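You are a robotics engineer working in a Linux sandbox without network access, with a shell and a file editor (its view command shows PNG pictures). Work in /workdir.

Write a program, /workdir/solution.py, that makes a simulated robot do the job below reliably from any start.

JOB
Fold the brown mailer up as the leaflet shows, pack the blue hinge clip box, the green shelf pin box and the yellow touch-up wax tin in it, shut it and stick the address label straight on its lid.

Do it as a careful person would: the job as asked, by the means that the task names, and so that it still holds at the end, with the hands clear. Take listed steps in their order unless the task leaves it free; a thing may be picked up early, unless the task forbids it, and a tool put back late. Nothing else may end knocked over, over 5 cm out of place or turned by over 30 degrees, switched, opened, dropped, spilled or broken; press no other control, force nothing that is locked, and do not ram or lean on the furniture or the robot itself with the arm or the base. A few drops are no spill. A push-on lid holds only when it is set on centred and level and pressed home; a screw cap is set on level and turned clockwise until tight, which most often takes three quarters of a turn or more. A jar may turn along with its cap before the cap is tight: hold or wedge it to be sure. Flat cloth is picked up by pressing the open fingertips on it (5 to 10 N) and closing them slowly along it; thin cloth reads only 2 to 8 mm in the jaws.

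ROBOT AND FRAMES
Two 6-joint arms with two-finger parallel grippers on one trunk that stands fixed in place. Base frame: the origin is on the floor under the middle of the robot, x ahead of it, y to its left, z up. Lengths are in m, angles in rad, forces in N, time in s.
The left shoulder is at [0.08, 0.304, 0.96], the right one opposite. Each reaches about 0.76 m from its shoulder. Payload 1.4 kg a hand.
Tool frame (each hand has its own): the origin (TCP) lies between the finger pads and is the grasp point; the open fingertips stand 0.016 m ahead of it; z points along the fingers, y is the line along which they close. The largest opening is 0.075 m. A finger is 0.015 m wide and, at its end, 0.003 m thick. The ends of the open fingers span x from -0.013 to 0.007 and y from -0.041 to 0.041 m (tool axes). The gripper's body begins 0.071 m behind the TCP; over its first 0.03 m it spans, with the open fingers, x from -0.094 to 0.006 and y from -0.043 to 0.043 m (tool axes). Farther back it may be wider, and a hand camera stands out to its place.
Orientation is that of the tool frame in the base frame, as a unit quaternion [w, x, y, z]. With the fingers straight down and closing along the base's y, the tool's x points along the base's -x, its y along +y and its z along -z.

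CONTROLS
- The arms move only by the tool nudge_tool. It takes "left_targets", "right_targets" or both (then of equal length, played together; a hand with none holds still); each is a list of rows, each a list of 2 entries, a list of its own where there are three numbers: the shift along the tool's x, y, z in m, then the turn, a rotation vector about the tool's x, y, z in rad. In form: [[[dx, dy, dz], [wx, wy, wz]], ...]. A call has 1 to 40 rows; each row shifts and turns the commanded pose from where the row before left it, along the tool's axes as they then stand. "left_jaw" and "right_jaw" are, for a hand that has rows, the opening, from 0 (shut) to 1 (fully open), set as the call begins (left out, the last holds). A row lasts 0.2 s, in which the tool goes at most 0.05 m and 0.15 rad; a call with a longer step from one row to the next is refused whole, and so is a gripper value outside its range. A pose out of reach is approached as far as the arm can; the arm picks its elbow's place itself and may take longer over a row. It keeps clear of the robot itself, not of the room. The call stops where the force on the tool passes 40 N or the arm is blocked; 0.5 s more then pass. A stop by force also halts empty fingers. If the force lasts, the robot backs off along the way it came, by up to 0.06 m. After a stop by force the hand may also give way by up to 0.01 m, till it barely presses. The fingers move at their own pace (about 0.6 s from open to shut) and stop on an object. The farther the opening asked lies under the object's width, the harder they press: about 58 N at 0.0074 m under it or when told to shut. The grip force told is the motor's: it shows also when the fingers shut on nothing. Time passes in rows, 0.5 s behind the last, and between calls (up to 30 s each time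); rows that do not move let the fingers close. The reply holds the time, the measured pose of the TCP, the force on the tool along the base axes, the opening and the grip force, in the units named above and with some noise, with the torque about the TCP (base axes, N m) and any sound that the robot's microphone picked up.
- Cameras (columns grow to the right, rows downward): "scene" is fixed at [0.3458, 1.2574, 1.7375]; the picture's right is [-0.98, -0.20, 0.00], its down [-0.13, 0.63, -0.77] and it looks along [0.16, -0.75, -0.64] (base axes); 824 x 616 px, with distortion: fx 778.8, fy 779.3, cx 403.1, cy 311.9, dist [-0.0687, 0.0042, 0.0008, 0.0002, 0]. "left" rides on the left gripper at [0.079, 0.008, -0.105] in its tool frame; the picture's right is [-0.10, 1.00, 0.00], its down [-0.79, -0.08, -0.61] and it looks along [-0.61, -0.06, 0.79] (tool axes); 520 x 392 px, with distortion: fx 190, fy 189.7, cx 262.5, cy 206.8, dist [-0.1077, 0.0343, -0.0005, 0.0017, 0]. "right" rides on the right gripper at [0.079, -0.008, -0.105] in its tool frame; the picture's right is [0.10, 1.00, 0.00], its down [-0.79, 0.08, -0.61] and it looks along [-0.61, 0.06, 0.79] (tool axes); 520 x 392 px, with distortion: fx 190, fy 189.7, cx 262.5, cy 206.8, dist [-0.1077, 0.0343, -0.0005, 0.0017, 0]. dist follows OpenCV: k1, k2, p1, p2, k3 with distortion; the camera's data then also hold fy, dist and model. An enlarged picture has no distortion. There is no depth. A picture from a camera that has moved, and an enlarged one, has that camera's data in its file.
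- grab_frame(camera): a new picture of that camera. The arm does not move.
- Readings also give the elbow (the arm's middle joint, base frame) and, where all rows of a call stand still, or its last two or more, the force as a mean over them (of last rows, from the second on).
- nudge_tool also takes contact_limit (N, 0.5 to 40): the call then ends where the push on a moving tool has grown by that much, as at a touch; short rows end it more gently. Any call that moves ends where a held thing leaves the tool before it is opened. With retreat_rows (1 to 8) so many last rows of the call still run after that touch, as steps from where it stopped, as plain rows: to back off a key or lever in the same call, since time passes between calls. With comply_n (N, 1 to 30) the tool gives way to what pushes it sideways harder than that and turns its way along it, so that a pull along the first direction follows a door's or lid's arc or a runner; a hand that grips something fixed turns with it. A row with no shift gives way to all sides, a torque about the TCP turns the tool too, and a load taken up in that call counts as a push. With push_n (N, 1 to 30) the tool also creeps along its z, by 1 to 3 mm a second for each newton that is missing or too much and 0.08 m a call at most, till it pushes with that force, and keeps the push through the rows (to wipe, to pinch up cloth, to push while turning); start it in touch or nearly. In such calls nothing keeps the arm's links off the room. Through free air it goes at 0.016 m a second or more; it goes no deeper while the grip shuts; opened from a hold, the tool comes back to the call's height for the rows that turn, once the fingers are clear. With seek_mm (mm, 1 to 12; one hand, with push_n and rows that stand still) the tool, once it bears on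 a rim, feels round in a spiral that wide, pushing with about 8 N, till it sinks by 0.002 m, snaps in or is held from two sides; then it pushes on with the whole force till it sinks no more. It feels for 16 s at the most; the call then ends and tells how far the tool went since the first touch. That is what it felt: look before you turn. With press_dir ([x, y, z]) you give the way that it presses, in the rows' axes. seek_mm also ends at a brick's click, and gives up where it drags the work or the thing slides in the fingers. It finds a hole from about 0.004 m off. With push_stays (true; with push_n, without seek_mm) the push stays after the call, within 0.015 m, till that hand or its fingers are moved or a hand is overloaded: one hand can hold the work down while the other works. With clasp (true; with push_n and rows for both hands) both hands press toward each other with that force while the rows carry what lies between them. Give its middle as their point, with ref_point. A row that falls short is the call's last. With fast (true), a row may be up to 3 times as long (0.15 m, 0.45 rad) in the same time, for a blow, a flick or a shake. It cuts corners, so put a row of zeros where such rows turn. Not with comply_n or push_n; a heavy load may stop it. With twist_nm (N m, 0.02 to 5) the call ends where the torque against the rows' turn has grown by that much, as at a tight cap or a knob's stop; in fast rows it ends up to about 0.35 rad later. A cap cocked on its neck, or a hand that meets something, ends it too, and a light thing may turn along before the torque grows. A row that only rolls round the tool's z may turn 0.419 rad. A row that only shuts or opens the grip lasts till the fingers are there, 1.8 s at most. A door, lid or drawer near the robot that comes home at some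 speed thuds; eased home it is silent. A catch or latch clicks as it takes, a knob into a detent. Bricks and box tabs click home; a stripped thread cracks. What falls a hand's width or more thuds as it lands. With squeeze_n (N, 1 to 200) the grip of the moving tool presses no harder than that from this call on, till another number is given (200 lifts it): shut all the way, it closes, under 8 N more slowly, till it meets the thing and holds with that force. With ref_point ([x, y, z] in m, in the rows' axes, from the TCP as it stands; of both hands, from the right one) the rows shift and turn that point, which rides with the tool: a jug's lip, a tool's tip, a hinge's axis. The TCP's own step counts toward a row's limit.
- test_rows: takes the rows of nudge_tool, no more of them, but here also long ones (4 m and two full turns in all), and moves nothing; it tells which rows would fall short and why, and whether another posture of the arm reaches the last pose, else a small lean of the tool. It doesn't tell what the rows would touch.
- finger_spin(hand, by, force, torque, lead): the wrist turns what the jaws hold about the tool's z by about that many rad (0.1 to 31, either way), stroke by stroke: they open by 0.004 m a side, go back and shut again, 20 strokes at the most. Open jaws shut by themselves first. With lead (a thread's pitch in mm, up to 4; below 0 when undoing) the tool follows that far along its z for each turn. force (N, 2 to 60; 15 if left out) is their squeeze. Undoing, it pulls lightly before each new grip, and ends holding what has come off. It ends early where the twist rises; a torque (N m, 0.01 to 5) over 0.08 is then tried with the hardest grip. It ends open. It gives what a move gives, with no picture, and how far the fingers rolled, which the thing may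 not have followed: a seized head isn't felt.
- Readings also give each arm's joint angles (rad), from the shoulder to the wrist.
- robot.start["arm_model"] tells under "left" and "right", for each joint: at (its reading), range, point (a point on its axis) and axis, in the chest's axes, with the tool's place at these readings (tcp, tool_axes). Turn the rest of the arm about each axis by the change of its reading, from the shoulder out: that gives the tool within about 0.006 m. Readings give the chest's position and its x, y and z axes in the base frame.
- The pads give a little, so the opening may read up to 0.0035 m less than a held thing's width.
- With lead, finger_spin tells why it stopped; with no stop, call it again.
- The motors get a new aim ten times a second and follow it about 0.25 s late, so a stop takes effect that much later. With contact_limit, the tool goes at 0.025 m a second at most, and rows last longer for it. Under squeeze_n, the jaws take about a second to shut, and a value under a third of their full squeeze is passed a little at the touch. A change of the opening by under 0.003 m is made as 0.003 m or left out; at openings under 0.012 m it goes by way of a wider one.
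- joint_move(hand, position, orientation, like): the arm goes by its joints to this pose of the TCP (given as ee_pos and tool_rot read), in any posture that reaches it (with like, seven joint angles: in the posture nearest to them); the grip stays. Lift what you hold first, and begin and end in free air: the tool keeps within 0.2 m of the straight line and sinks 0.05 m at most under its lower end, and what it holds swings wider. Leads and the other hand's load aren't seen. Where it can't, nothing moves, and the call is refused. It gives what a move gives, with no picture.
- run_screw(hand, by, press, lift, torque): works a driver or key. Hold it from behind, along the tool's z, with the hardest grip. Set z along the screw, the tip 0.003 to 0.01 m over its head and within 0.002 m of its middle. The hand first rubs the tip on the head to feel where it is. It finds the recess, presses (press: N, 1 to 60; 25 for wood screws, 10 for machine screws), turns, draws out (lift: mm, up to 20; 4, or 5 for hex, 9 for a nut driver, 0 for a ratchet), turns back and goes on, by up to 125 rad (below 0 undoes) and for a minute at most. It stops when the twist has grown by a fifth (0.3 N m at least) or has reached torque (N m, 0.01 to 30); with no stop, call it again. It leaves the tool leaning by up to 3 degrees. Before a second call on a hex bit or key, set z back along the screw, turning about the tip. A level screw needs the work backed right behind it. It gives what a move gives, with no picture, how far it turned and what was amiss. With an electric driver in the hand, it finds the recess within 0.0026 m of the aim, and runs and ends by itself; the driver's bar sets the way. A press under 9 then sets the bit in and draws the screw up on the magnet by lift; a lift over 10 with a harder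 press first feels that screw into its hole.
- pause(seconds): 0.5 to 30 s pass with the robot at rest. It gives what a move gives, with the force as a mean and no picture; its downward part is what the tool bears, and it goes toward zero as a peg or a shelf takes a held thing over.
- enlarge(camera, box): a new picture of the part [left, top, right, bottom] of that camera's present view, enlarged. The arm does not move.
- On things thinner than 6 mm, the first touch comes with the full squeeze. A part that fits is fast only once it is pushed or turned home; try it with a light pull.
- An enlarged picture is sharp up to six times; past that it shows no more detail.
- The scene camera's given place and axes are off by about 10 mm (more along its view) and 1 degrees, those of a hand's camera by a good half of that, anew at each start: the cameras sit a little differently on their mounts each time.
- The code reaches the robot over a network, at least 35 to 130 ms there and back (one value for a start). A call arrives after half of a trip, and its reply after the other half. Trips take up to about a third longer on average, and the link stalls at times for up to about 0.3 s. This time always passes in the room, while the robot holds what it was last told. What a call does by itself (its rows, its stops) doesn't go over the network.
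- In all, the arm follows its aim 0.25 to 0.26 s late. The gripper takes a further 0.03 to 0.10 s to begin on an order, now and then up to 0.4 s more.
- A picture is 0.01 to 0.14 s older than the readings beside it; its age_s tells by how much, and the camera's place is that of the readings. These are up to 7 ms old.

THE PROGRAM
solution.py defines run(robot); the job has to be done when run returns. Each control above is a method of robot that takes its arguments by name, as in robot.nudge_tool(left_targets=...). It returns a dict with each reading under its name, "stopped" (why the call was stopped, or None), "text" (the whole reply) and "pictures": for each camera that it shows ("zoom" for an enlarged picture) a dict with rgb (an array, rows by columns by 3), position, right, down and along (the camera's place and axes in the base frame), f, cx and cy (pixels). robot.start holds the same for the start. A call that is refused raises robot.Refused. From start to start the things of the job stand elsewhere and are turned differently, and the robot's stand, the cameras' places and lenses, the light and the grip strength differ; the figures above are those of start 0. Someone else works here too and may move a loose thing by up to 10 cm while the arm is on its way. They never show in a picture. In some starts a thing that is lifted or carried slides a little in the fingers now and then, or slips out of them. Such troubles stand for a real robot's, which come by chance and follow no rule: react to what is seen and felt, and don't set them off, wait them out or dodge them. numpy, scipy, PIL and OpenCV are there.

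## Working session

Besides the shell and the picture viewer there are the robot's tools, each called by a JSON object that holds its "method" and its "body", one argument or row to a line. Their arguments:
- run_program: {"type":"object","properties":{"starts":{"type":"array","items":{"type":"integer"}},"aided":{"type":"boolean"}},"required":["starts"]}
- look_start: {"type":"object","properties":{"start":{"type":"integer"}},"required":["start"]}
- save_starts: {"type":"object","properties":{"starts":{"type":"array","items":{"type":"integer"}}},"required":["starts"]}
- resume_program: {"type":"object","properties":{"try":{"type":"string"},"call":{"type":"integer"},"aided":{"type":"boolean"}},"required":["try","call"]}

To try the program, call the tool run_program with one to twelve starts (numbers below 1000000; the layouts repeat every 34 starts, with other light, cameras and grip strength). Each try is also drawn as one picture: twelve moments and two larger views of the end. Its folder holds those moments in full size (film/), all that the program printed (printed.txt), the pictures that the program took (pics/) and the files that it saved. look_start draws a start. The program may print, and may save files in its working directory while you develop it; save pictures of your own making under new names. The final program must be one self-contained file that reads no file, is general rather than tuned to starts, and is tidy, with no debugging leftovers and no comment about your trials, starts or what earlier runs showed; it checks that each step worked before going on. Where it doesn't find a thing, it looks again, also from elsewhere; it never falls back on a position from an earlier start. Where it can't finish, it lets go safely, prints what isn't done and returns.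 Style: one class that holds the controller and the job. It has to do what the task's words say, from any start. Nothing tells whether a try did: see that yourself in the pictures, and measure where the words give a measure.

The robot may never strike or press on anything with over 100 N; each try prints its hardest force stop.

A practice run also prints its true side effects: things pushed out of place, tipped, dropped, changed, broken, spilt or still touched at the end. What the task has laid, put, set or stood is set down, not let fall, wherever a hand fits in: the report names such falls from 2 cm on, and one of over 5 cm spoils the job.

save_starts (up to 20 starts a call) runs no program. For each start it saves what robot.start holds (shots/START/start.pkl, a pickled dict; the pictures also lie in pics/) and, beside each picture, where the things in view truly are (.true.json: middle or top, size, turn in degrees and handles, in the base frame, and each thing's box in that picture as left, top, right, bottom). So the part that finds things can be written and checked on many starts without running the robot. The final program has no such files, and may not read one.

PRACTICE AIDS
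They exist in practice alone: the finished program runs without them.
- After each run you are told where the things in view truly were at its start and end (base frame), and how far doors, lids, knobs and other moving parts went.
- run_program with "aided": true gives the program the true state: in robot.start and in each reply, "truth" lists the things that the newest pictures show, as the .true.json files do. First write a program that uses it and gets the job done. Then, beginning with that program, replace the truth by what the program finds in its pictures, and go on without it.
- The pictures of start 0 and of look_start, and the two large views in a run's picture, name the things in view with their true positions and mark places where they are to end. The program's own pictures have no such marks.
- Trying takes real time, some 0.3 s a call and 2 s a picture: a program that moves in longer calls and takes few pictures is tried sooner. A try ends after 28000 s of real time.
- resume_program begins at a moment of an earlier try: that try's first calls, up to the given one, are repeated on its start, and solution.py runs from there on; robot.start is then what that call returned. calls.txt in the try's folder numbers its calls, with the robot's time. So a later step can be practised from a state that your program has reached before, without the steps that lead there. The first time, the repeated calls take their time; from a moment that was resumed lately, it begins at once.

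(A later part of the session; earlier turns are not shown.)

{"method": "run_program", "body": {
  "starts": [1,3,4,6,8,11,13,15,16,18,34,67],
  "aided": true
}}

```text
start 1: the program ran to its end; ended at 1163 s after 645 calls; force stops 0; side effects: none; picture: runs/086_start1/film.png
truly, at the start (base frame, m): brown mailer middle [0.353, 0.119, 0.741], turned -93.0 degrees; blue hinge clip box middle [0.417, 0.512, 0.749], turned -102.0 degrees; brown mailer inside top [0.357, 0.118, 0.743], turned -93.0 degrees; green shelf pin box middle [0.34, 0.408, 0.748], turned 164.0 degrees; yellow touch-up wax tin middle [0.479, 0.364, 0.748], turned 93.0 degrees; address label middle [0.341, -0.273, 0.815], turned -97.0 degrees; brown mailer right front ear middle [0.263, 0.004, 0.741], turned to -0.0 degrees (shut 90.0, open 0.0); brown mailer right outer wall middle [0.346, -0.009, 0.741], turned to -0.0 degrees (shut 90.0, open 0.0); brown mailer right wall top middle [0.344, -0.042, 0.741], turned to 0.0 degrees (shut 90.0, open 0.0); brown mailer right inner wall middle [0.342, -0.074, 0.741], turned to 0.0 degrees (shut 90.0, open 0.0); brown mailer left inner wall middle [0.365, 0.311, 0.741], turned to 0.0 degrees (shut 90.0, open 0.0); brown mailer left front ear middle [0.277, 0.243, 0.741], turned to -0.0 degrees (shut 90.0, open 0.0); brown mailer front wall middle [0.269, 0.124, 0.741], turned to 0.0 degrees (shut 90.0, open 0.0); brown mailer left wall top middle [0.363, 0.279, 0.741], turned to 0.0 degrees (shut 90.0, open 0.0); brown mailer left outer wall middle [0.361, 0.246, 0.741], turned to -0.0 degrees (shut 90.0, open 0.0); brown mailer right back ear middle [0.43, -0.005, 0.741], turned to 0.0 degrees (shut 90.0, open 0.0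)
truly, at the end (base frame, m): address label middle [0.44, -0.043, 0.8], turned -92.0 degrees; label feeder middle [0.384, -0.278, 0.777], turned -97.0 degrees; brown mailer right wall top middle [0.447, -0.112, 0.801], turned to 81.1 degrees (shut 90.0, open 0.0); brown mailer left wall top middle [0.449, 0.078, 0.801], turned to 81.3 degrees (shut 90.0, open 0.0); brown mailer right outer wall middle [0.447, -0.116, 0.771], turned to 89.6 degrees (shut 90.0, open 0.0); brown mailer left outer wall middle [0.449, 0.081, 0.771], turned to 89.6 degrees (shut 90.0, open 0.0); brown mailer left lid wing middle [0.449, 0.07, 0.777], turned to 89.4 degrees (shut 90.0, open 0.0); brown mailer right inner wall middle [0.447, -0.109, 0.773], turned to 98.1 degrees (shut 90.0, open 0.0); brown mailer left inner wall middle [0.449, 0.074, 0.773], turned to 97.9 degrees (shut 90.0, open 0.0); brown mailer lid middle [0.448, -0.017, 0.798], turned to 91.3 degrees (shut 90.0, open 0.0); brown mailer front wall middle [0.392, -0.017, 0.771], turned to 89.2 degrees (shut 90.0, open 0.0); brown mailer tuck flap middle [0.395, -0.017, 0.77], turned to 88.3 degrees (shut 90.0, open 0.0); brown mailer back wall middle [0.503, -0.018, 0.771], turned to 91.2 degrees (shut 90.0, open 0.0); leaflet middle [0.79, 0.381, 0.873], turned -80.0 degrees
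truly, parts that move: brown mailer right front ear turns from 90 (shut) to 0 (open) degrees: -0 at the start, -28.8 to 165.7 on the way, 89.5 at the end; brown mailer right outer wall turns from 90 (shut) to 0 (open) degrees: -0 at the start, -0 to 90.5 on the way, 89.6 at the end; brown mailer right wall top turns from 90 (shut) to 0 (open) degrees: 0 at the start, -0.5 to 91.1 on the way, 81.1 at the end; brown mailer right inner wall turns from 90 (shut) to 0 (open) degrees: 0 at the start, -0.5 to 110.2 on the way, 98.1 at the end; brown mailer left inner wall turns from 90 (shut) to 0 (open) degrees: 0 at the start, -0.1 to 108.3 on the way, 97.9 at the end; brown mailer left front ear turns from 90 (shut) to 0 (open) degrees: -0 at the start, -29.4 to 172 on the way, 89.5 at the end; brown mailer front wall turns from 90 (shut) to 0 (open) degrees: 0 at the start, -0.1 to 147.1 on the way, 89.2 at the end; brown mailer left wall top turns from 90 (shut) to 0 (open) degrees: 0 at the start, 0 to 93.7 on the way, 81.3 at the end
ok 645

start 3: the program ran to its end; ended at 1130 s after 649 calls; force stops 0; side effects: none; picture: runs/086_start3/film.png
truly, at the start (base frame, m): brown mailer middle [0.424, 0.002, 0.741], turned -120.0 degrees; blue hinge clip box middle [0.464, 0.3, 0.749], turned -30.0 degrees; brown mailer inside top [0.428, 0.0, 0.743], turned -120.0 degrees; green shelf pin box middle [0.318, 0.218, 0.748], turned -6.0 degrees; yellow touch-up wax tin middle [0.624, 0.415, 0.748], turned -108.0 degrees; address label middle [0.353, -0.305, 0.815], turned -70.0 degrees; brown mailer right outer wall middle [0.36, -0.109, 0.741], turned to -0.0 degrees (shut 90.0, open 0.0); brown mailer right front ear middle [0.292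, -0.059, 0.741], turned to -0.0 degrees (shut 90.0, open 0.0); brown mailer right wall top middle [0.344, -0.137, 0.741], turned to 0.0 degrees (shut 90.0, open 0.0); brown mailer right inner wall middle [0.328, -0.165, 0.741], turned to 0.0 degrees (shut 90.0, open 0.0); brown mailer right back ear middle [0.437, -0.143, 0.741], turned to 0.0 degrees (shut 90.0, open 0.0); brown mailer front wall middle [0.351, 0.045, 0.741], turned to 0.0 degrees (shut 90.0, open 0.0); label feeder middle [0.393, -0.29, 0.777], turned -70.0 degrees; brown mailer back wall middle [0.498, -0.04, 0.741], turned to -0.0 degrees (shut 90.0, open 0.0); brown mailer left front ear middle [0.411, 0.148, 0.741], turned to -0.0 degrees (shut 90.0, open 0.0); brown mailer right lid wing middle [0.517, -0.176, 0.741], turned to 0.0 degrees (shut 90.0, open 0.0)
truly, at the end (base frame, m): address label middle [0.45, -0.023, 0.8], turned -77.0 degrees; brown mailer right wall top middle [0.467, -0.098, 0.801], turned to 79.2 degrees (shut 90.0, open 0.0); brown mailer left wall top middle [0.422, 0.087, 0.801], turned to 81.3 degrees (shut 90.0, open 0.0); label feeder middle [0.393, -0.29, 0.777], turned -70.0 degrees; brown mailer right outer wall middle [0.467, -0.101, 0.771], turned to 89.6 degrees (shut 90.0, open 0.0); brown mailer right inner wall middle [0.466, -0.094, 0.773], turned to 100.0 degrees (shut 90.0, open 0.0); brown mailer right lid wing middle [0.465, -0.089, 0.777], turned to 92.4 degrees (shut 90.0, open 0.0); brown mailer left outer wall middle [0.421, 0.091, 0.771], turned to 89.6 degrees (shut 90.0, open 0.0); brown mailer left inner wall middle [0.423, 0.084, 0.773], turned to 97.9 degrees (shut 90.0, open 0.0); brown mailer left lid wing middle [0.425, 0.078, 0.777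], turned to 94.9 degrees (shut 90.0, open 0.0); brown mailer lid middle [0.445, -0.005, 0.798], turned to 91.2 degrees (shut 90.0, open 0.0); brown mailer front wall middle [0.39, -0.018, 0.771], turned to 89.2 degrees (shut 90.0, open 0.0); brown mailer back wall middle [0.498, 0.008, 0.771], turned to 91.2 degrees (shut 90.0, open 0.0); leaflet middle [0.787, 0.364, 0.873], turned -94.0 degrees
truly, parts that move: brown mailer right outer wall turns from 90 (shut) to 0 (open) degrees: -0 at the start, -0 to 90.7 on the way, 89.6 at the end; brown mailer right front ear turns from 90 (shut) to 0 (open) degrees: -0 at the start, -24.7 to 164.9 on the way, 89.5 at the end; brown mailer right wall top turns from 90 (shut) to 0 (open) degrees: 0 at the start, 0 to 80.8 on the way, 79.2 at the end; brown mailer right inner wall turns from 90 (shut) to 0 (open) degrees: 0 at the start, 0 to 110.8 on the way, 100 at the end; brown mailer right back ear turns from 90 (shut) to 0 (open) degrees: 0 at the start, -13.7 to 172 on the way, 89.5 at the end; brown mailer front wall turns from 90 (shut) to 0 (open) degrees: 0 at the start, 0 to 145.1 on the way, 89.2 at the end; brown mailer back wall turns from 90 (shut) to 0 (open) degrees: -0 at the start, -0 to 147 on the way, 91.2 at the end; brown mailer left front ear turns from 90 (shut) to 0 (open) degrees: -0 at the start, -25.1 to 172 on the way, 89.5 at the end
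ok 649

start 4: the program ran to its end; ended at 1096 s after 598 calls; force stops 0; side effects: sp box on the floor; picture: runs/086_start4/film.png
truly, at the start (base frame, m): brown mailer middle [0.456, 0.028, 0.741], turned -124.0 degrees; blue hinge clip box middle [0.387, 0.346, 0.749], turned -17.0 degrees; brown mailer inside top [0.459, 0.026, 0.743], turned -124.0 degrees; green shelf pin box middle [0.557, 0.414, 0.748], turned 2.0 degrees; yellow touch-up wax tin middle [0.681, 0.241, 0.748], turned 37.0 degrees; address label middle [0.463, -0.364, 0.815], turned -104.0 degrees; brown mailer front wall middle [0.385, 0.075, 0.741], turned to 0.0 degrees (shut 90.0, open 0.0); brown mailer left front ear middle [0.452, 0.174, 0.741], turned to -0.0 degrees (shut 90.0, open 0.0); label feeder middle [0.505, -0.375, 0.777], turned -104.0 degrees; brown mailer right front ear middle [0.32, -0.025, 0.741], turned to -0.0 degrees (shut 90.0, open 0.0); brown mailer left outer wall middle [0.527, 0.135, 0.741], turned to -0.0 degrees (shut 90.0, open 0.0); brown mailer left wall top middle [0.545, 0.162, 0.741], turned to 0.0 degrees (shut 90.0, open 0.0); brown mailer right outer wall middle [0.385, -0.078, 0.741], turned to -0.0 degrees (shut 90.0, open 0.0); brown mailer left inner wall middle [0.563, 0.189, 0.741], turned to 0.0 degrees (shut 90.0, open 0.0); brown mailer right wall top middle [0.366, -0.106, 0.741], turned to 0.0 degrees (shut 90.0, open 0.0); brown mailer right inner wall middle [0.348, -0.133, 0.741], turned to 0.0 degrees (shut 90.0, open 0.0)
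truly, at the end (base frame, m): brown mailer middle [0.301, -0.153, 0.057], turned -70.0 degrees; blue hinge clip box middle [0.417, -0.137, 0.012], turned -147.0 degrees; green shelf pin box middle [0.364, -0.088, 0.011], turned -57.0 degrees; address label middle [0.463, -0.364, 0.815], turned -104.0 degrees; label feeder middle [0.505, -0.375, 0.777], turned -104.0 degrees
truly, parts that move: brown mailer front wall turns from 90 (shut) to 0 (open) degrees: 0 at the start, 0 to 149 on the way, 89.6 at the end; brown mailer left front ear turns from 90 (shut) to 0 (open) degrees: -0 at the start, -37.2 to 172 on the way, 89.5 at the end; brown mailer right front ear turns from 90 (shut) to 0 (open) degrees: -0 at the start, -37.2 to 155.4 on the way, 89.5 at the end; brown mailer left outer wall turns from 90 (shut) to 0 (open) degrees: -0 at the start, -0 to 90.4 on the way, 89.6 at the end; brown mailer left wall top turns from 90 (shut) to 0 (open) degrees: 0 at the start, 0 to 91 on the way, 81.1 at the end; brown mailer right outer wall turns from 90 (shut) to 0 (open) degrees: -0 at the start, -0 to 90.5 on the way, 89.6 at the end; brown mailer left inner wall turns from 90 (shut) to 0 (open) degrees: 0 at the start, 0 to 109.9 on the way, 98.2 at the end; brown mailer right wall top turns from 90 (shut) to 0 (open) degrees: 0 at the start, 0 to 83.7 on the way, 79.1 at the end
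FAIL 598 Unfinished('the mailer is not to be seen')

start 6: the program ran to its end; ended at 1109 s after 594 calls; force stops 0; side effects: none; picture: runs/086_start6/film.png
truly, at the start (base frame, m): brown mailer middle [0.449, 0.09, 0.741], turned -118.0 degrees; blue hinge clip box middle [0.447, 0.474, 0.749], turned -12.0 degrees; brown mailer inside top [0.452, 0.088, 0.743], turned -118.0 degrees; green shelf pin box middle [0.649, 0.36, 0.748], turned -144.0 degrees; yellow touch-up wax tin middle [0.46, 0.376, 0.748], turned 112.0 degrees; address label middle [0.366, -0.25, 0.815], turned -123.0 degrees; brown mailer right front ear middle [0.319, 0.024, 0.741], turned to -0.0 degrees (shut 90.0, open 0.0); brown mailer right inner wall middle [0.358, -0.08, 0.741], turned to 0.0 degrees (shut 90.0, open 0.0); brown mailer right wall top middle [0.373, -0.052, 0.741], turned to 0.0 degrees (shut 90.0, open 0.0); brown mailer right outer wall middle [0.388, -0.023, 0.741], turned to -0.0 degrees (shut 90.0, open 0.0); brown mailer front wall middle [0.374, 0.13, 0.741], turned to 0.0 degrees (shut 90.0, open 0.0); brown mailer left front ear middle [0.431, 0.235, 0.741], turned to -0.0 degrees (shut 90.0, open 0.0); brown mailer right back ear middle [0.466, -0.055, 0.741], turned to 0.0 degrees (shut 90.0, open 0.0); brown mailer left outer wall middle [0.509, 0.203, 0.741], turned to -0.0 degrees (shut 90.0, open 0.0); brown mailer left wall top middle [0.524, 0.232, 0.741], turned to 0.0 degrees (shut 90.0, open 0.0); label feeder middle [0.402, -0.274, 0.777], turned -123.0 degrees
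truly, at the end (base frame, m): address label middle [0.436, -0.03, 0.8], turned -93.0 degrees; label feeder middle [0.402, -0.274, 0.777], turned -123.0 degrees; brown mailer right wall top middle [0.434, -0.104, 0.801], turned to 78.6 degrees (shut 90.0, open 0.0); brown mailer left wall top middle [0.439, 0.087, 0.801], turned to 80.5 degrees (shut 90.0, open 0.0); brown mailer right outer wall middle [0.434, -0.107, 0.771], turned to 89.6 degrees (shut 90.0, open 0.0); brown mailer left outer wall middle [0.439, 0.09, 0.771], turned to 89.6 degrees (shut 90.0, open 0.0); brown mailer right inner wall middle [0.434, -0.1, 0.773], turned to 100.6 degrees (shut 90.0, open 0.0); brown mailer left lid wing middle [0.44, 0.078, 0.777], turned to 91.0 degrees (shut 90.0, open 0.0); brown mailer left inner wall middle [0.439, 0.083, 0.773], turned to 98.7 degrees (shut 90.0, open 0.0); brown mailer lid middle [0.437, -0.009, 0.798], turned to 91.3 degrees (shut 90.0, open 0.0); brown mailer front wall middle [0.381, -0.007, 0.771], turned to 89.3 degrees (shut 90.0, open 0.0); leaflet middle [0.828, 0.333, 0.873], turned -86.0 degrees
truly, parts that move: brown mailer right front ear turns from 90 (shut) to 0 (open) degrees: -0 at the start, -29.1 to 169.6 on the way, 89.5 at the end; brown mailer right inner wall turns from 90 (shut) to 0 (open) degrees: 0 at the start, -0.1 to 111.6 on the way, 100.6 at the end; brown mailer right wall top turns from 90 (shut) to 0 (open) degrees: 0 at the start, 0 to 84.9 on the way, 78.6 at the end; brown mailer right outer wall turns from 90 (shut) to 0 (open) degrees: -0 at the start, -0 to 90.5 on the way, 89.6 at the end; brown mailer front wall turns from 90 (shut) to 0 (open) degrees: 0 at the start, 0 to 147.2 on the way, 89.3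 at the end; brown mailer left front ear turns from 90 (shut) to 0 (open) degrees: -0 at the start, -29.6 to 160.6 on the way, 89.5 at the end; brown mailer right back ear turns from 90 (shut) to 0 (open) degrees: 0 at the start, -13.7 to 172 on the way, 89.5 at the end; brown mailer left outer wall turns from 90 (shut) to 0 (open) degrees: -0 at the start, -0 to 90.4 on the way, 89.6 at the end
ok 594

start 8: the program ran to its end; ended at 1172 s after 670 calls; force stops 0; side effects: none; picture: runs/086_start8/film.png
truly, at the start (base frame, m): brown mailer middle [0.434, 0.033, 0.741], turned -84.0 degrees; blue hinge clip box middle [0.5, 0.41, 0.749], turned -137.0 degrees; brown mailer inside top [0.438, 0.034, 0.743], turned -84.0 degrees; green shelf pin box middle [0.577, 0.298, 0.748], turned -100.0 degrees; yellow touch-up wax tin middle [0.675, 0.327, 0.748], turned -100.0 degrees; address label middle [0.487, -0.321, 0.815], turned -54.0 degrees; brown mailer right front ear middle [0.362, -0.093, 0.741], turned to -0.0 degrees (shut 90.0, open 0.0); brown mailer front wall middle [0.35, 0.025, 0.741], turned to -0.0 degrees (shut 90.0, open 0.0); brown mailer left inner wall middle [0.415, 0.226, 0.741], turned to 0.0 degrees (shut 90.0, open 0.0); brown mailer left wall top middle [0.418, 0.194, 0.741], turned to 0.0 degrees (shut 90.0, open 0.0); brown mailer left front ear middle [0.339, 0.144, 0.741], turned to -0.0 degrees (shut 90.0, open 0.0); brown mailer left outer wall middle [0.422, 0.161, 0.741], turned to -0.0 degrees (shut 90.0, open 0.0); brown mailer right outer wall middle [0.446, -0.094, 0.741], turned to -0.0 degrees (shut 90.0, open 0.0); brown mailer right wall top middle [0.449, -0.127, 0.741], turned to 0.0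 degrees (shut 90.0, open 0.0); brown mailer right inner wall middle [0.452, -0.159, 0.741], turned to 0.0 degrees (shut 90.0, open 0.0); brown mailer left back ear middle [0.506, 0.16, 0.741], turned to 0.0 degrees (shut 90.0, open 0.0)
truly, at the end (base frame, m): address label middle [0.457, -0.029, 0.8], turned -70.0 degrees; label feeder middle [0.522, -0.296, 0.777], turned -54.0 degrees; brown mailer right wall top middle [0.48, -0.106, 0.801], turned to 78.4 degrees (shut 90.0, open 0.0); brown mailer left wall top middle [0.416, 0.073, 0.801], turned to 81.8 degrees (shut 90.0, open 0.0); brown mailer right outer wall middle [0.481, -0.109, 0.771], turned to 89.6 degrees (shut 90.0, open 0.0); brown mailer right inner wall middle [0.479, -0.102, 0.773], turned to 100.8 degrees (shut 90.0, open 0.0); brown mailer right lid wing middle [0.477, -0.096, 0.777], turned to 95.7 degrees (shut 90.0, open 0.0); brown mailer left outer wall middle [0.414, 0.076, 0.771], turned to 89.6 degrees (shut 90.0, open 0.0); brown mailer left lid wing middle [0.419, 0.065, 0.777], turned to 91.0 degrees (shut 90.0, open 0.0); brown mailer left inner wall middle [0.417, 0.07, 0.772], turned to 97.4 degrees (shut 90.0, open 0.0); brown mailer lid middle [0.448, -0.016, 0.798], turned to 91.3 degrees (shut 90.0, open 0.0); brown mailer front wall middle [0.395, -0.035, 0.771], turned to 89.2 degrees (shut 90.0, open 0.0); brown mailer tuck flap middle [0.398, -0.034, 0.77], turned to 88.3 degrees (shut 90.0, open 0.0); brown mailer back wall middle [0.499, 0.002, 0.771], turned to 91.2 degrees (shut 90.0, open 0.0)
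truly, parts that move: brown mailer right front ear turns from 90 (shut) to 0 (open) degrees: -0 at the start, -34.6 to 172 on the way, 89.5 at the end; brown mailer front wall turns from 90 (shut) to 0 (open) degrees: -0 at the start, -0.2 to 148.4 on the way, 89.2 at the end; brown mailer left inner wall turns from 90 (shut) to 0 (open) degrees: 0 at the start, 0 to 110.7 on the way, 97.4 at the end; brown mailer left wall top turns from 90 (shut) to 0 (open) degrees: 0 at the start, -0.6 to 91.6 on the way, 81.8 at the end; brown mailer left front ear turns from 90 (shut) to 0 (open) degrees: -0 at the start, -34.7 to 172 on the way, 89.5 at the end; brown mailer left outer wall turns from 90 (shut) to 0 (open) degrees: -0 at the start, -0 to 90.4 on the way, 89.6 at the end; brown mailer right outer wall turns from 90 (shut) to 0 (open) degrees: -0 at the start, -0 to 91.7 on the way, 89.6 at the end; brown mailer right wall top turns from 90 (shut) to 0 (open) degrees: 0 at the start, 0 to 80.7 on the way, 78.4 at the end
ok 670

start 11: the program ran to its end; ended at 1184 s after 672 calls; force stops 0; side effects: none; picture: runs/086_start11/film.png
truly, at the start (base frame, m): brown mailer middle [0.442, 0.117, 0.741], turned -107.0 degrees; blue hinge clip box middle [0.616, 0.362, 0.749], turned 111.0 degrees; brown mailer inside top [0.445, 0.115, 0.743], turned -107.0 degrees; green shelf pin box middle [0.464, 0.453, 0.748], turned -31.0 degrees; yellow touch-up wax tin middle [0.606, 0.498, 0.748], turned 168.0 degrees; address label middle [0.475, -0.221, 0.815], turned -92.0 degrees; label feeder middle [0.518, -0.223, 0.777], turned -92.0 degrees; brown mailer right inner wall middle [0.386, -0.068, 0.741], turned to 0.0 degrees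 (shut 90.0, open 0.0); brown mailer left front ear middle [0.396, 0.255, 0.741], turned to -0.0 degrees (shut 90.0, open 0.0); brown mailer right wall top middle [0.395, -0.037, 0.741], turned to 0.0 degrees (shut 90.0, open 0.0); brown mailer right outer wall middle [0.405, -0.006, 0.741], turned to -0.0 degrees (shut 90.0, open 0.0); brown mailer left inner wall middle [0.497, 0.301, 0.741], turned to 0.0 degrees (shut 90.0, open 0.0)
truly, at the end (base frame, m): address label middle [0.44, -0.002, 0.8], turned -88.0 degrees; label feeder middle [0.518, -0.223, 0.777], turned -92.0 degrees; brown mailer left wall top middle [0.442, 0.115, 0.801], turned to 82.0 degrees (shut 90.0, open 0.0); brown mailer right wall top middle [0.45, -0.076, 0.801], turned to 79.2 degrees (shut 90.0, open 0.0); brown mailer left outer wall middle [0.442, 0.118, 0.771], turned to 89.6 degrees (shut 90.0, open 0.0); brown mailer right outer wall middle [0.45, -0.079, 0.771], turned to 89.6 degrees (shut 90.0, open 0.0); brown mailer left inner wall middle [0.443, 0.111, 0.772], turned to 97.2 degrees (shut 90.0, open 0.0); brown mailer left lid wing middle [0.443, 0.106, 0.777], turned to 91.8 degrees (shut 90.0, open 0.0); brown mailer right inner wall middle [0.45, -0.072, 0.773], turned to 100.0 degrees (shut 90.0, open 0.0); brown mailer right lid wing middle [0.45, -0.066, 0.777], turned to 93.0 degrees (shut 90.0, open 0.0); brown mailer lid middle [0.446, 0.019, 0.798], turned to 91.2 degrees (shut 90.0, open 0.0); brown mailer front wall middle [0.39, 0.017, 0.771], turned to 89.2 degrees (shut 90.0, open 0.0); brown mailer tuck flap middle [0.393, 0.017, 0.77], turned to 88.4 degrees (shut 90.0, open 0.0); brown mailer back wall middle [0.501, 0.022, 0.771], turned to 91.2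 degrees (shut 90.0, open 0.0)
truly, parts that move: brown mailer right inner wall turns from 90 (shut) to 0 (open) degrees: 0 at the start, -1.1 to 112 on the way, 100 at the end; brown mailer left front ear turns from 90 (shut) to 0 (open) degrees: -0 at the start, -31.4 to 158.2 on the way, 89.5 at the end; brown mailer right wall top turns from 90 (shut) to 0 (open) degrees: 0 at the start, 0 to 81.7 on the way, 79.2 at the end; brown mailer right outer wall turns from 90 (shut) to 0 (open) degrees: -0 at the start, -0 to 91.6 on the way, 89.6 at the end; brown mailer left inner wall turns from 90 (shut) to 0 (open) degrees: 0 at the start, -0.1 to 108.1 on the way, 97.2 at the end; brown mailer left wall top turns from 90 (shut) to 0 (open) degrees: 0 at the start, 0 to 99 on the way, 82 at the end; brown mailer left outer wall turns from 90 (shut) to 0 (open) degrees: -0 at the start, -0 to 90.4 on the way, 89.6 at the end; brown mailer right back ear turns from 90 (shut) to 0 (open) degrees: 0 at the start, -13.6 to 171.8 on the way, 89.5 at the end
ok 672

start 13: the program ran to its end; ended at 1169 s after 635 calls; force stops 0; side effects: sp box lid is still touched; sp box flap is still touched; picture: runs/086_start13/film.png
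truly, at the start (base frame, m): brown mailer middle [0.468, 0.019, 0.741], turned -135.0 degrees; blue hinge clip box middle [0.536, 0.34, 0.749], turned -139.0 degrees; brown mailer inside top [0.47, 0.016, 0.743], turned -135.0 degrees; green shelf pin box middle [0.374, 0.229, 0.748], turned -25.0 degrees; yellow touch-up wax tin middle [0.53, 0.241, 0.748], turned -60.0 degrees; address label middle [0.445, -0.311, 0.815], turned -73.0 degrees; brown mailer right inner wall middle [0.331, -0.118, 0.741], turned to 0.0 degrees (shut 90.0, open 0.0); brown mailer right front ear middle [0.324, -0.006, 0.741], turned to -0.0 degrees (shut 90.0, open 0.0); brown mailer right wall top middle [0.354, -0.095, 0.741], turned to 0.0 degrees (shut 90.0, open 0.0); brown mailer right outer wall middle [0.377, -0.071, 0.741], turned to -0.0 degrees (shut 90.0, open 0.0); brown mailer right back ear middle [0.442, -0.124, 0.741], turned to 0.0 degrees (shut 90.0, open 0.0); brown mailer front wall middle [0.408, 0.079, 0.741], turned to 0.0 degrees (shut 90.0, open 0.0); brown mailer left front ear middle [0.493, 0.163, 0.741], turned to -0.0 degrees (shut 90.0, open 0.0); brown mailer back wall middle [0.528, -0.041, 0.741], turned to -0.0 degrees (shut 90.0, open 0.0); brown mailer right lid wing middle [0.51, -0.177, 0.741], turned to 0.0 degrees (shut 90.0, open 0.0); brown mailer left outer wall middle [0.558, 0.11, 0.741], turned to -0.0 degrees (shut 90.0, open 0.0)
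truly, at the end (base frame, m): brown mailer middle [0.467, -0.22, 0.83], turned -131.0 degrees; blue hinge clip box middle [0.441, -0.256, 0.835], turned 148.0 degrees; brown mailer inside top [0.469, -0.223, 0.832], turned -131.0 degrees; green shelf pin box middle [0.525, -0.201, 0.848], turned -131.0 degrees; address label middle [0.47, -0.196, 0.85], turned -35.0 degrees; brown mailer lid middle [0.503, -0.273, 0.944], turned to -11.0 degrees (shut 90.0, open 0.0); brown mailer tuck flap middle [0.501, -0.276, 0.972], turned to 172.0 degrees (shut 90.0, open 0.0); brown mailer right lid wing middle [0.431, -0.323, 0.937], turned to 94.6 degrees (shut 90.0, open 0.0); brown mailer back wall middle [0.505, -0.26, 0.862], turned to 89.0 degrees (shut 90.0, open 0.0); brown mailer left lid wing middle [0.543, -0.195, 0.96], turned to 92.4 degrees (shut 90.0, open 0.0); brown mailer right wall top middle [0.397, -0.295, 0.877], turned to 78.4 degrees (shut 90.0, open 0.0); brown mailer right back ear middle [0.424, -0.314, 0.847], turned to 89.5 degrees (shut 90.0, open 0.0); brown mailer right inner wall middle [0.403, -0.29, 0.849], turned to 100.7 degrees (shut 90.0, open 0.0); brown mailer right outer wall middle [0.398, -0.295, 0.846], turned to 89.6 degrees (shut 90.0, open 0.0); brown mailer left wall top middle [0.522, -0.154, 0.902], turned to 82.3 degrees (shut 90.0, open 0.0); brown mailer front wall middle [0.422, -0.185, 0.857], turned to 89.8 degrees (shut 90.0, open 0.0)
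truly, parts that move: brown mailer right inner wall turns from 90 (shut) to 0 (open) degrees: 0 at the start, 0 to 111.3 on the way, 100.7 at the end; brown mailer right front ear turns from 90 (shut) to 0 (open) degrees: -0 at the start, -42.1 to 155.7 on the way, 89.5 at the end; brown mailer right wall top turns from 90 (shut) to 0 (open) degrees: 0 at the start, 0 to 80.5 on the way, 78.4 at the end; brown mailer right outer wall turns from 90 (shut) to 0 (open) degrees: -0 at the start, -0 to 91.4 on the way, 89.6 at the end; brown mailer right back ear turns from 90 (shut) to 0 (open) degrees: 0 at the start, -13.5 to 172 on the way, 89.5 at the end; brown mailer front wall turns from 90 (shut) to 0 (open) degrees: 0 at the start, 0 to 150.2 on the way, 89.8 at the end; brown mailer left front ear turns from 90 (shut) to 0 (open) degrees: -0 at the start, -42.1 to 172 on the way, 89.5 at the end; brown mailer back wall turns from 90 (shut) to 0 (open) degrees: -0 at the start, -0 to 146.8 on the way, 89 at the end
FAIL 635 Unfinished('the mailer is not to be seen')

start 15: the program ran to its end; ended at 1156 s after 664 calls; force stops 1, the hardest at 43 N; side effects: none; picture: runs/086_start15/film.png
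truly, at the start (base frame, m): brown mailer middle [0.391, 0.137, 0.742], turned -76.0 degrees; blue hinge clip box middle [0.562, 0.49, 0.749], turned -32.0 degrees; brown mailer inside top [0.395, 0.138, 0.743], turned -76.0 degrees; green shelf pin box middle [0.293, 0.543, 0.748], turned -123.0 degrees; yellow touch-up wax tin middle [0.588, 0.388, 0.748], turned 146.0 degrees; address label middle [0.378, -0.259, 0.815], turned -101.0 degrees; brown mailer right front ear middle [0.339, 0.001, 0.742], turned to 0.0 degrees (shut 90.0, open 0.0); brown mailer front wall middle [0.309, 0.116, 0.742], turned to 0.0 degrees (shut 90.0, open 0.0); brown mailer left inner wall middle [0.343, 0.324, 0.742], turned to 0.0 degrees (shut 90.0, open 0.0); brown mailer right outer wall middle [0.423, 0.013, 0.742], turned to 0.0 degrees (shut 90.0, open 0.0); brown mailer left wall top middle [0.351, 0.293, 0.742], turned to 0.0 degrees (shut 90.0, open 0.0); brown mailer right wall top middle [0.431, -0.019, 0.742], turned to 0.0 degrees (shut 90.0, open 0.0); brown mailer left outer wall middle [0.359, 0.261, 0.742], turned to -0.0 degrees (shut 90.0, open 0.0); brown mailer right inner wall middle [0.439, -0.05, 0.742], turned to 0.0 degrees (shut 90.0, open 0.0); brown mailer left front ear middle [0.28, 0.232, 0.742], turned to -0.0 degrees (shut 90.0, open 0.0); brown mailer left back ear middle [0.443, 0.274, 0.742], turned to 0.0 degrees (shut 90.0, open 0.0)
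truly, at the end (base frame, m): address label middle [0.452, -0.032, 0.8], turned -87.0 degrees; label feeder middle [0.42, -0.267, 0.777], turned -101.0 degrees; brown mailer left wall top middle [0.44, 0.089, 0.801], turned to 89.6 degrees (shut 90.0, open 0.0); brown mailer right wall top middle [0.454, -0.1, 0.801], turned to 87.4 degrees (shut 90.0, open 0.0); brown mailer left outer wall middle [0.44, 0.093, 0.771], turned to 89.5 degrees (shut 90.0, open 0.0); brown mailer left lid wing middle [0.441, 0.081, 0.777], turned to 92.0 degrees (shut 90.0, open 0.0); brown mailer left inner wall middle [0.441, 0.086, 0.772], turned to 89.7 degrees (shut 90.0, open 0.0); brown mailer right outer wall middle [0.454, -0.104, 0.771], turned to 89.5 degrees (shut 90.0, open 0.0); brown mailer right inner wall middle [0.454, -0.097, 0.772], turned to 91.9 degrees (shut 90.0, open 0.0); brown mailer right lid wing middle [0.454, -0.091, 0.777], turned to 94.5 degrees (shut 90.0, open 0.0); brown mailer lid middle [0.447, -0.005, 0.798], turned to 91.2 degrees (shut 90.0, open 0.0); brown mailer front wall middle [0.391, -0.009, 0.771], turned to 89.2 degrees (shut 90.0, open 0.0); leaflet middle [0.765, 0.461, 0.873], turned -98.0 degrees
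truly, parts that move: brown mailer right front ear turns from 90 (shut) to 0 (open) degrees: 0 at the start, -28 to 148.7 on the way, 89.5 at the end; brown mailer front wall turns from 90 (shut) to 0 (open) degrees: 0 at the start, 0 to 146.9 on the way, 89.2 at the end; brown mailer left inner wall turns from 90 (shut) to 0 (open) degrees: 0 at the start, -0.1 to 109.8 on the way, 89.7 at the end; brown mailer right outer wall turns from 90 (shut) to 0 (open) degrees: 0 at the start, 0 to 91.6 on the way, 89.5 at the end; brown mailer left wall top turns from 90 (shut) to 0 (open) degrees: 0 at the start, -0.1 to 90.9 on the way, 89.6 at the end; brown mailer right wall top turns from 90 (shut) to 0 (open) degrees: 0 at the start, 0 to 88.8 on the way, 87.4 at the end; brown mailer left outer wall turns from 90 (shut) to 0 (open) degrees: -0 at the start, -0 to 90.4 on the way, 89.5 at the end; brown mailer right inner wall turns from 90 (shut) to 0 (open) degrees: 0 at the start, -0.1 to 113.1 on the way, 91.9 at the end
ok 664

start 16: the program ran to its end; ended at 1061 s after 597 calls; force stops 0; side effects: none; picture: runs/086_start16/film.png
truly, at the start (base frame, m): brown mailer middle [0.331, 0.023, 0.741], turned -93.0 degrees; blue hinge clip box middle [0.36, 0.388, 0.749], turned -153.0 degrees; brown mailer inside top [0.335, 0.023, 0.743], turned -93.0 degrees; green shelf pin box middle [0.547, 0.272, 0.748], turned -73.0 degrees; yellow touch-up wax tin middle [0.502, 0.376, 0.748], turned 161.0 degrees; address label middle [0.357, -0.288, 0.815], turned -74.0 degrees; brown mailer front wall middle [0.247, 0.027, 0.741], turned to -0.0 degrees (shut 90.0, open 0.0); brown mailer left inner wall middle [0.341, 0.216, 0.741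], turned to 0.0 degrees (shut 90.0, open 0.0); brown mailer right front ear middle [0.242, -0.092, 0.741], turned to -0.0 degrees (shut 90.0, open 0.0); brown mailer left wall top middle [0.34, 0.184, 0.741], turned to 0.0 degrees (shut 90.0, open 0.0); brown mailer right outer wall middle [0.325, -0.105, 0.741], turned to -0.0 degrees (shut 90.0, open 0.0); brown mailer left front ear middle [0.254, 0.147, 0.741], turned to -0.0 degrees (shut 90.0, open 0.0); brown mailer left outer wall middle [0.338, 0.151, 0.741], turned to -0.0 degrees (shut 90.0, open 0.0); brown mailer right wall top middle [0.323, -0.138, 0.741], turned to 0.0 degrees (shut 90.0, open 0.0); brown mailer back wall middle [0.416, 0.019, 0.741], turned to -0.0 degrees (shut 90.0, open 0.0); brown mailer right back ear middle [0.409, -0.101, 0.741], turned to 0.0 degrees (shut 90.0, open 0.0)
truly, at the end (base frame, m): address label middle [0.456, -0.037, 0.8], turned -83.0 degrees; label feeder middle [0.398, -0.276, 0.777], turned -74.0 degrees; brown mailer right wall top middle [0.466, -0.113, 0.801], turned to 78.0 degrees (shut 90.0, open 0.0); brown mailer left wall top middle [0.429, 0.074, 0.801], turned to 80.7 degrees (shut 90.0, open 0.0); brown mailer right outer wall middle [0.467, -0.116, 0.771], turned to 89.7 degrees (shut 90.0, open 0.0); brown mailer right inner wall middle [0.466, -0.109, 0.773], turned to 101.2 degrees (shut 90.0, open 0.0); brown mailer left outer wall middle [0.428, 0.077, 0.771], turned to 89.6 degrees (shut 90.0, open 0.0); brown mailer left inner wall middle [0.429, 0.07, 0.773], turned to 98.5 degrees (shut 90.0, open 0.0); brown mailer left lid wing middle [0.431, 0.065, 0.777], turned to 91.7 degrees (shut 90.0, open 0.0); brown mailer lid middle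 [0.448, -0.019, 0.798], turned to 91.3 degrees (shut 90.0, open 0.0); brown mailer front wall middle [0.393, -0.031, 0.771], turned to 89.3 degrees (shut 90.0, open 0.0); leaflet middle [0.75, 0.366, 0.873], turned -97.0 degrees
truly, parts that move: brown mailer front wall turns from 90 (shut) to 0 (open) degrees: -0 at the start, -0 to 147.7 on the way, 89.3 at the end; brown mailer left inner wall turns from 90 (shut) to 0 (open) degrees: 0 at the start, 0 to 108.2 on the way, 98.5 at the end; brown mailer right front ear turns from 90 (shut) to 0 (open) degrees: -0 at the start, -31.4 to 172 on the way, 89.5 at the end; brown mailer left wall top turns from 90 (shut) to 0 (open) degrees: 0 at the start, -0.3 to 90.6 on the way, 80.7 at the end; brown mailer right outer wall turns from 90 (shut) to 0 (open) degrees: -0 at the start, -0 to 90.7 on the way, 89.7 at the end; brown mailer left front ear turns from 90 (shut) to 0 (open) degrees: -0 at the start, -31.8 to 164 on the way, 89.5 at the end; brown mailer left outer wall turns from 90 (shut) to 0 (open) degrees: -0 at the start, -0 to 90.4 on the way, 89.6 at the end; brown mailer right wall top turns from 90 (shut) to 0 (open) degrees: 0 at the start, 0 to 80.3 on the way, 78 at the end
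ok 597

start 18: the program ran to its end; ended at 744 s after 423 calls; force stops 0; side effects: none; picture: runs/086_start18/film.png
truly, at the start (base frame, m): brown mailer middle [0.453, 0.106, 0.741], turned -80.0 degrees; blue hinge clip box middle [0.531, 0.438, 0.749], turned 72.0 degrees; brown mailer inside top [0.457, 0.107, 0.743], turned -80.0 degrees; green shelf pin box middle [0.641, 0.383, 0.748], turned 76.0 degrees; yellow touch-up wax tin middle [0.679, 0.478, 0.748], turned -63.0 degrees; address label middle [0.511, -0.23, 0.815], turned -55.0 degrees; brown mailer right front ear middle [0.392, -0.026, 0.741], turned to -0.0 degrees (shut 90.0, open 0.0); brown mailer left front ear middle [0.349, 0.208, 0.741], turned to -0.0 degrees (shut 90.0, open 0.0); brown mailer front wall middle [0.369, 0.091, 0.741], turned to 0.0 degrees (shut 90.0, open 0.0); brown mailer left wall top middle [0.424, 0.264, 0.741], turned to 0.0 degrees (shut 90.0, open 0.0); brown mailer left inner wall middle [0.418, 0.296, 0.741], turned to 0.0 degrees (shut 90.0, open 0.0); brown mailer left outer wall middle [0.43, 0.232, 0.741], turned to -0.0 degrees (shut 90.0, open 0.0); brown mailer right outer wall middle [0.475, -0.02, 0.741], turned to -0.0 degrees (shut 90.0, open 0.0); brown mailer right wall top middle [0.481, -0.052, 0.741], turned to 0.0 degrees (shut 90.0, open 0.0); brown mailer right inner wall middle [0.487, -0.084, 0.741], turned to 0.0 degrees (shut 90.0, open 0.0); brown mailer left back ear middle [0.514, 0.238, 0.741], turned to 0.0 degrees (shut 90.0, open 0.0)
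truly, at the end (base frame, m): brown mailer middle [0.441, 0.058, 0.741], turned -91.0 degrees; blue hinge clip box middle [0.444, 0.018, 0.752], turned -2.0 degrees; brown mailer inside top [0.445, 0.058, 0.743], turned -91.0 degrees; green shelf pin box middle [0.473, 0.084, 0.751], turned 90.0 degrees; yellow touch-up wax tin middle [0.722, 0.415, 0.748], turned -67.0 degrees; address label middle [0.511, -0.23, 0.815], turned -55.0 degrees; brown mailer right lid wing middle [0.497, -0.051, 0.855], turned to -0.3 degrees (shut 90.0, open 0.0); brown mailer right wall top middle [0.44, -0.037, 0.801], turned to 76.4 degrees (shut 90.0, open 0.0); brown mailer right outer wall middle [0.44, -0.04, 0.771], turned to 89.7 degrees (shut 90.0, open 0.0); label feeder middle [0.546, -0.205, 0.777], turned -55.0 degrees; brown mailer right inner wall middle [0.44, -0.033, 0.773], turned to 102.7 degrees (shut 90.0, open 0.0); brown mailer right back ear middle [0.471, -0.037, 0.77], turned to 89.5 degrees (shut 90.0, open 0.0); brown mailer tuck flap middle [0.5, 0.058, 0.934], turned to -0.7 degrees (shut 90.0, open 0.0); brown mailer lid middle [0.498, 0.058, 0.854], turned to -0.4 degrees (shut 90.0, open 0.0); brown mailer left lid wing middle [0.51, 0.163, 0.855], turned to -30.6 degrees (shut 90.0, open 0.0); brown mailer front wall middle [0.385, 0.059, 0.771], turned to 89.3 degrees (shut 90.0, open 0.0)
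truly, parts that move: brown mailer right front ear turns from 90 (shut) to 0 (open) degrees: -0 at the start, -26.3 to 172 on the way, 89.5 at the end; brown mailer left front ear turns from 90 (shut) to 0 (open) degrees: -0 at the start, -26.7 to 156.1 on the way, 89.5 at the end; brown mailer front wall turns from 90 (shut) to 0 (open) degrees: 0 at the start, 0 to 145.7 on the way, 89.3 at the end; brown mailer left wall top turns from 90 (shut) to 0 (open) degrees: 0 at the start, -0.6 to 93.1 on the way, 81.3 at the end; brown mailer left inner wall turns from 90 (shut) to 0 (open) degrees: 0 at the start, -0.1 to 107.1 on the way, 97.9 at the end; brown mailer left outer wall turns from 90 (shut) to 0 (open) degrees: -0 at the start, -0 to 90.4 on the way, 89.6 at the end; brown mailer right outer wall turns from 90 (shut) to 0 (open) degrees: -0 at the start, -0 to 90.6 on the way, 89.7 at the end; brown mailer right wall top turns from 90 (shut) to 0 (open) degrees: 0 at the start, -3 to 78.9 on the way, 76.4 at the end
FAIL 423 Unfinished('the yellow touch-up wax tin is out of reach')

start 34: the program ran to its end; ended at 1112 s after 603 calls; force stops 0; side effects: none; picture: runs/086_start34/film.png
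truly, at the start (base frame, m): brown mailer middle [0.454, 0.119, 0.741], turned -80.0 degrees; blue hinge clip box middle [0.438, 0.566, 0.749], turned -50.0 degrees; brown mailer inside top [0.458, 0.12, 0.743], turned -80.0 degrees; green shelf pin box middle [0.557, 0.534, 0.748], turned -115.0 degrees; yellow touch-up wax tin middle [0.669, 0.442, 0.748], turned 1.0 degrees; address label middle [0.419, -0.206, 0.815], turned -62.0 degrees; brown mailer right front ear middle [0.393, -0.013, 0.741], turned to -0.0 degrees (shut 90.0, open 0.0); brown mailer front wall middle [0.371, 0.104, 0.741], turned to 0.0 degrees (shut 90.0, open 0.0); brown mailer right outer wall middle [0.477, -0.006, 0.741], turned to -0.0 degrees (shut 90.0, open 0.0); brown mailer right wall top middle [0.483, -0.039, 0.741], turned to 0.0 degrees (shut 90.0, open 0.0); label feeder middle [0.457, -0.186, 0.777], turned -62.0 degrees; brown mailer right inner wall middle [0.489, -0.071, 0.741], turned to 0.0 degrees (shut 90.0, open 0.0); brown mailer left front ear middle [0.35, 0.222, 0.741], turned to -0.0 degrees (shut 90.0, open 0.0); brown mailer right back ear middle [0.558, 0.017, 0.741], turned to 0.0 degrees (shut 90.0, open 0.0); brown mailer back wall middle [0.538, 0.135, 0.741], turned to -0.0 degrees (shut 90.0, open 0.0); brown mailer left outer wall middle [0.431, 0.245, 0.741], turned to -0.0 degrees (shut 90.0, open 0.0)
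truly, at the end (base frame, m): address label middle [0.448, 0.051, 0.8], turned -71.0 degrees; label feeder middle [0.457, -0.186, 0.777], turned -62.0 degrees; brown mailer right wall top middle [0.472, -0.024, 0.801], turned to 77.6 degrees (shut 90.0, open 0.0); brown mailer left wall top middle [0.411, 0.156, 0.801], turned to 81.4 degrees (shut 90.0, open 0.0); brown mailer right outer wall middle [0.473, -0.027, 0.771], turned to 89.7 degrees (shut 90.0, open 0.0); brown mailer right inner wall middle [0.471, -0.021, 0.773], turned to 101.5 degrees (shut 90.0, open 0.0); brown mailer left outer wall middle [0.41, 0.159, 0.771], turned to 89.6 degrees (shut 90.0, open 0.0); brown mailer left inner wall middle [0.412, 0.153, 0.773], turned to 97.9 degrees (shut 90.0, open 0.0); brown mailer left lid wing middle [0.414, 0.147, 0.777], turned to 94.8 degrees (shut 90.0, open 0.0); brown mailer lid middle [0.442, 0.066, 0.798], turned to 91.2 degrees (shut 90.0, open 0.0); brown mailer front wall middle [0.388, 0.048, 0.771], turned to 89.2 degrees (shut 90.0, open 0.0); brown mailer back wall middle [0.493, 0.084, 0.771], turned to 91.3 degrees (shut 90.0, open 0.0)
truly, parts that move: brown mailer right front ear turns from 90 (shut) to 0 (open) degrees: -0 at the start, -32.3 to 155.7 on the way, 89.5 at the end; brown mailer front wall turns from 90 (shut) to 0 (open) degrees: 0 at the start, 0 to 147.8 on the way, 89.2 at the end; brown mailer right outer wall turns from 90 (shut) to 0 (open) degrees: -0 at the start, -0.1 to 92 on the way, 89.7 at the end; brown mailer right wall top turns from 90 (shut) to 0 (open) degrees: 0 at the start, 0 to 79.8 on the way, 77.6 at the end; brown mailer right inner wall turns from 90 (shut) to 0 (open) degrees: 0 at the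 start, -8.4 to 113.6 on the way, 101.5 at the end; brown mailer left front ear turns from 90 (shut) to 0 (open) degrees: -0 at the start, -32.7 to 172 on the way, 89.5 at the end; brown mailer right back ear turns from 90 (shut) to 0 (open) degrees: 0 at the start, -13.6 to 154 on the way, 89.5 at the end; brown mailer back wall turns from 90 (shut) to 0 (open) degrees: -0 at the start, -0 to 146.7 on the way, 91.3 at the end
ok 603

start 67: the program ran to its end; ended at 1088 s after 576 calls; force stops 0; side effects: sp box lid is still touched; sp box flap is still touched; picture: runs/086_start67/film.png
truly, at the start (base frame, m): brown mailer middle [0.408, 0.162, 0.741], turned -57.0 degrees; blue hinge clip box middle [0.425, 0.444, 0.749], turned -67.0 degrees; brown mailer inside top [0.412, 0.164, 0.743], turned -57.0 degrees; green shelf pin box middle [0.371, 0.539, 0.748], turned -11.0 degrees; yellow touch-up wax tin middle [0.525, 0.496, 0.748], turned 133.0 degrees; address label middle [0.473, -0.174, 0.815], turned -63.0 degrees; brown mailer right front ear middle [0.403, 0.016, 0.741], turned to -0.0 degrees (shut 90.0, open 0.0); brown mailer front wall middle [0.337, 0.116, 0.741], turned to 0.0 degrees (shut 90.0, open 0.0); brown mailer left inner wall middle [0.303, 0.324, 0.741], turned to 0.0 degrees (shut 90.0, open 0.0); brown mailer left wall top middle [0.321, 0.297, 0.741], turned to 0.0 degrees (shut 90.0, open 0.0); brown mailer left outer wall middle [0.339, 0.269, 0.741], turned to -0.0 degrees (shut 90.0, open 0.0); brown mailer left back ear middle [0.413, 0.308, 0.741], turned to 0.0 degrees (shut 90.0, open 0.0); brown mailer right outer wall middle [0.478, 0.055, 0.741], turned to -0.0 degrees (shut 90.0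, open 0.0); brown mailer left front ear middle [0.273, 0.217, 0.741], turned to -0.0 degrees (shut 90.0, open 0.0); brown mailer right wall top middle [0.496, 0.027, 0.741], turned to 0.0 degrees (shut 90.0, open 0.0); brown mailer right inner wall middle [0.514, 0.0, 0.741], turned to 0.0 degrees (shut 90.0, open 0.0)
truly, at the end (base frame, m): brown mailer middle [0.389, -0.245, 0.835], turned -133.0 degrees; blue hinge clip box middle [0.377, -0.271, 0.847], turned -43.0 degrees; green shelf pin box middle [0.434, -0.243, 0.843], turned -133.0 degrees; address label middle [0.473, -0.174, 0.815], turned -62.0 degrees; brown mailer lid middle [0.44, -0.286, 0.948], turned to -11.1 degrees (shut 90.0, open 0.0); brown mailer tuck flap middle [0.433, -0.276, 0.988], turned to 131.2 degrees (shut 90.0, open 0.0); brown mailer right lid wing middle [0.366, -0.334, 0.958], turned to 92.5 degrees (shut 90.0, open 0.0); brown mailer back wall middle [0.43, -0.282, 0.866], turned to 88.4 degrees (shut 90.0, open 0.0); brown mailer right wall top middle [0.324, -0.311, 0.899], turned to 77.5 degrees (shut 90.0, open 0.0); brown mailer right back ear middle [0.347, -0.335, 0.87], turned to 89.5 degrees (shut 90.0, open 0.0); brown mailer right inner wall middle [0.327, -0.31, 0.871], turned to 101.6 degrees (shut 90.0, open 0.0); brown mailer right outer wall middle [0.322, -0.315, 0.87], turned to 89.7 degrees (shut 90.0, open 0.0); brown mailer left lid wing middle [0.484, -0.209, 0.948], turned to 94.1 degrees (shut 90.0, open 0.0); brown mailer front wall middle [0.348, -0.206, 0.862], turned to 89.7 degrees (shut 90.0, open 0.0); brown mailer left wall top middle [0.454, -0.172, 0.889], turned to 79.2 degrees (shut 90.0, open 0.0); brown mailer left inner wall middle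 [0.451, -0.177, 0.861], turned to 100.0 degrees (shut 90.0, open 0.0)
truly, parts that move: brown mailer right front ear turns from 90 (shut) to 0 (open) degrees: -0 at the start, -25.9 to 158.1 on the way, 89.5 at the end; brown mailer front wall turns from 90 (shut) to 0 (open) degrees: 0 at the start, 0 to 145.6 on the way, 89.7 at the end; brown mailer left inner wall turns from 90 (shut) to 0 (open) degrees: 0 at the start, -0.1 to 124.5 on the way, 100 at the end; brown mailer left wall top turns from 90 (shut) to 0 (open) degrees: 0 at the start, 0 to 80.9 on the way, 79.2 at the end; brown mailer left outer wall turns from 90 (shut) to 0 (open) degrees: -0 at the start, -0 to 90.6 on the way, 89.6 at the end; brown mailer left back ear turns from 90 (shut) to 0 (open) degrees: 0 at the start, -27.9 to 150.8 on the way, 89.5 at the end; brown mailer right outer wall turns from 90 (shut) to 0 (open) degrees: -0 at the start, -0 to 91.6 on the way, 89.7 at the end; brown mailer left front ear turns from 90 (shut) to 0 (open) degrees: -0 at the start, -26.3 to 172 on the way, 89.5 at the end
FAIL 576 Unfinished('the mailer is not to be seen')
```

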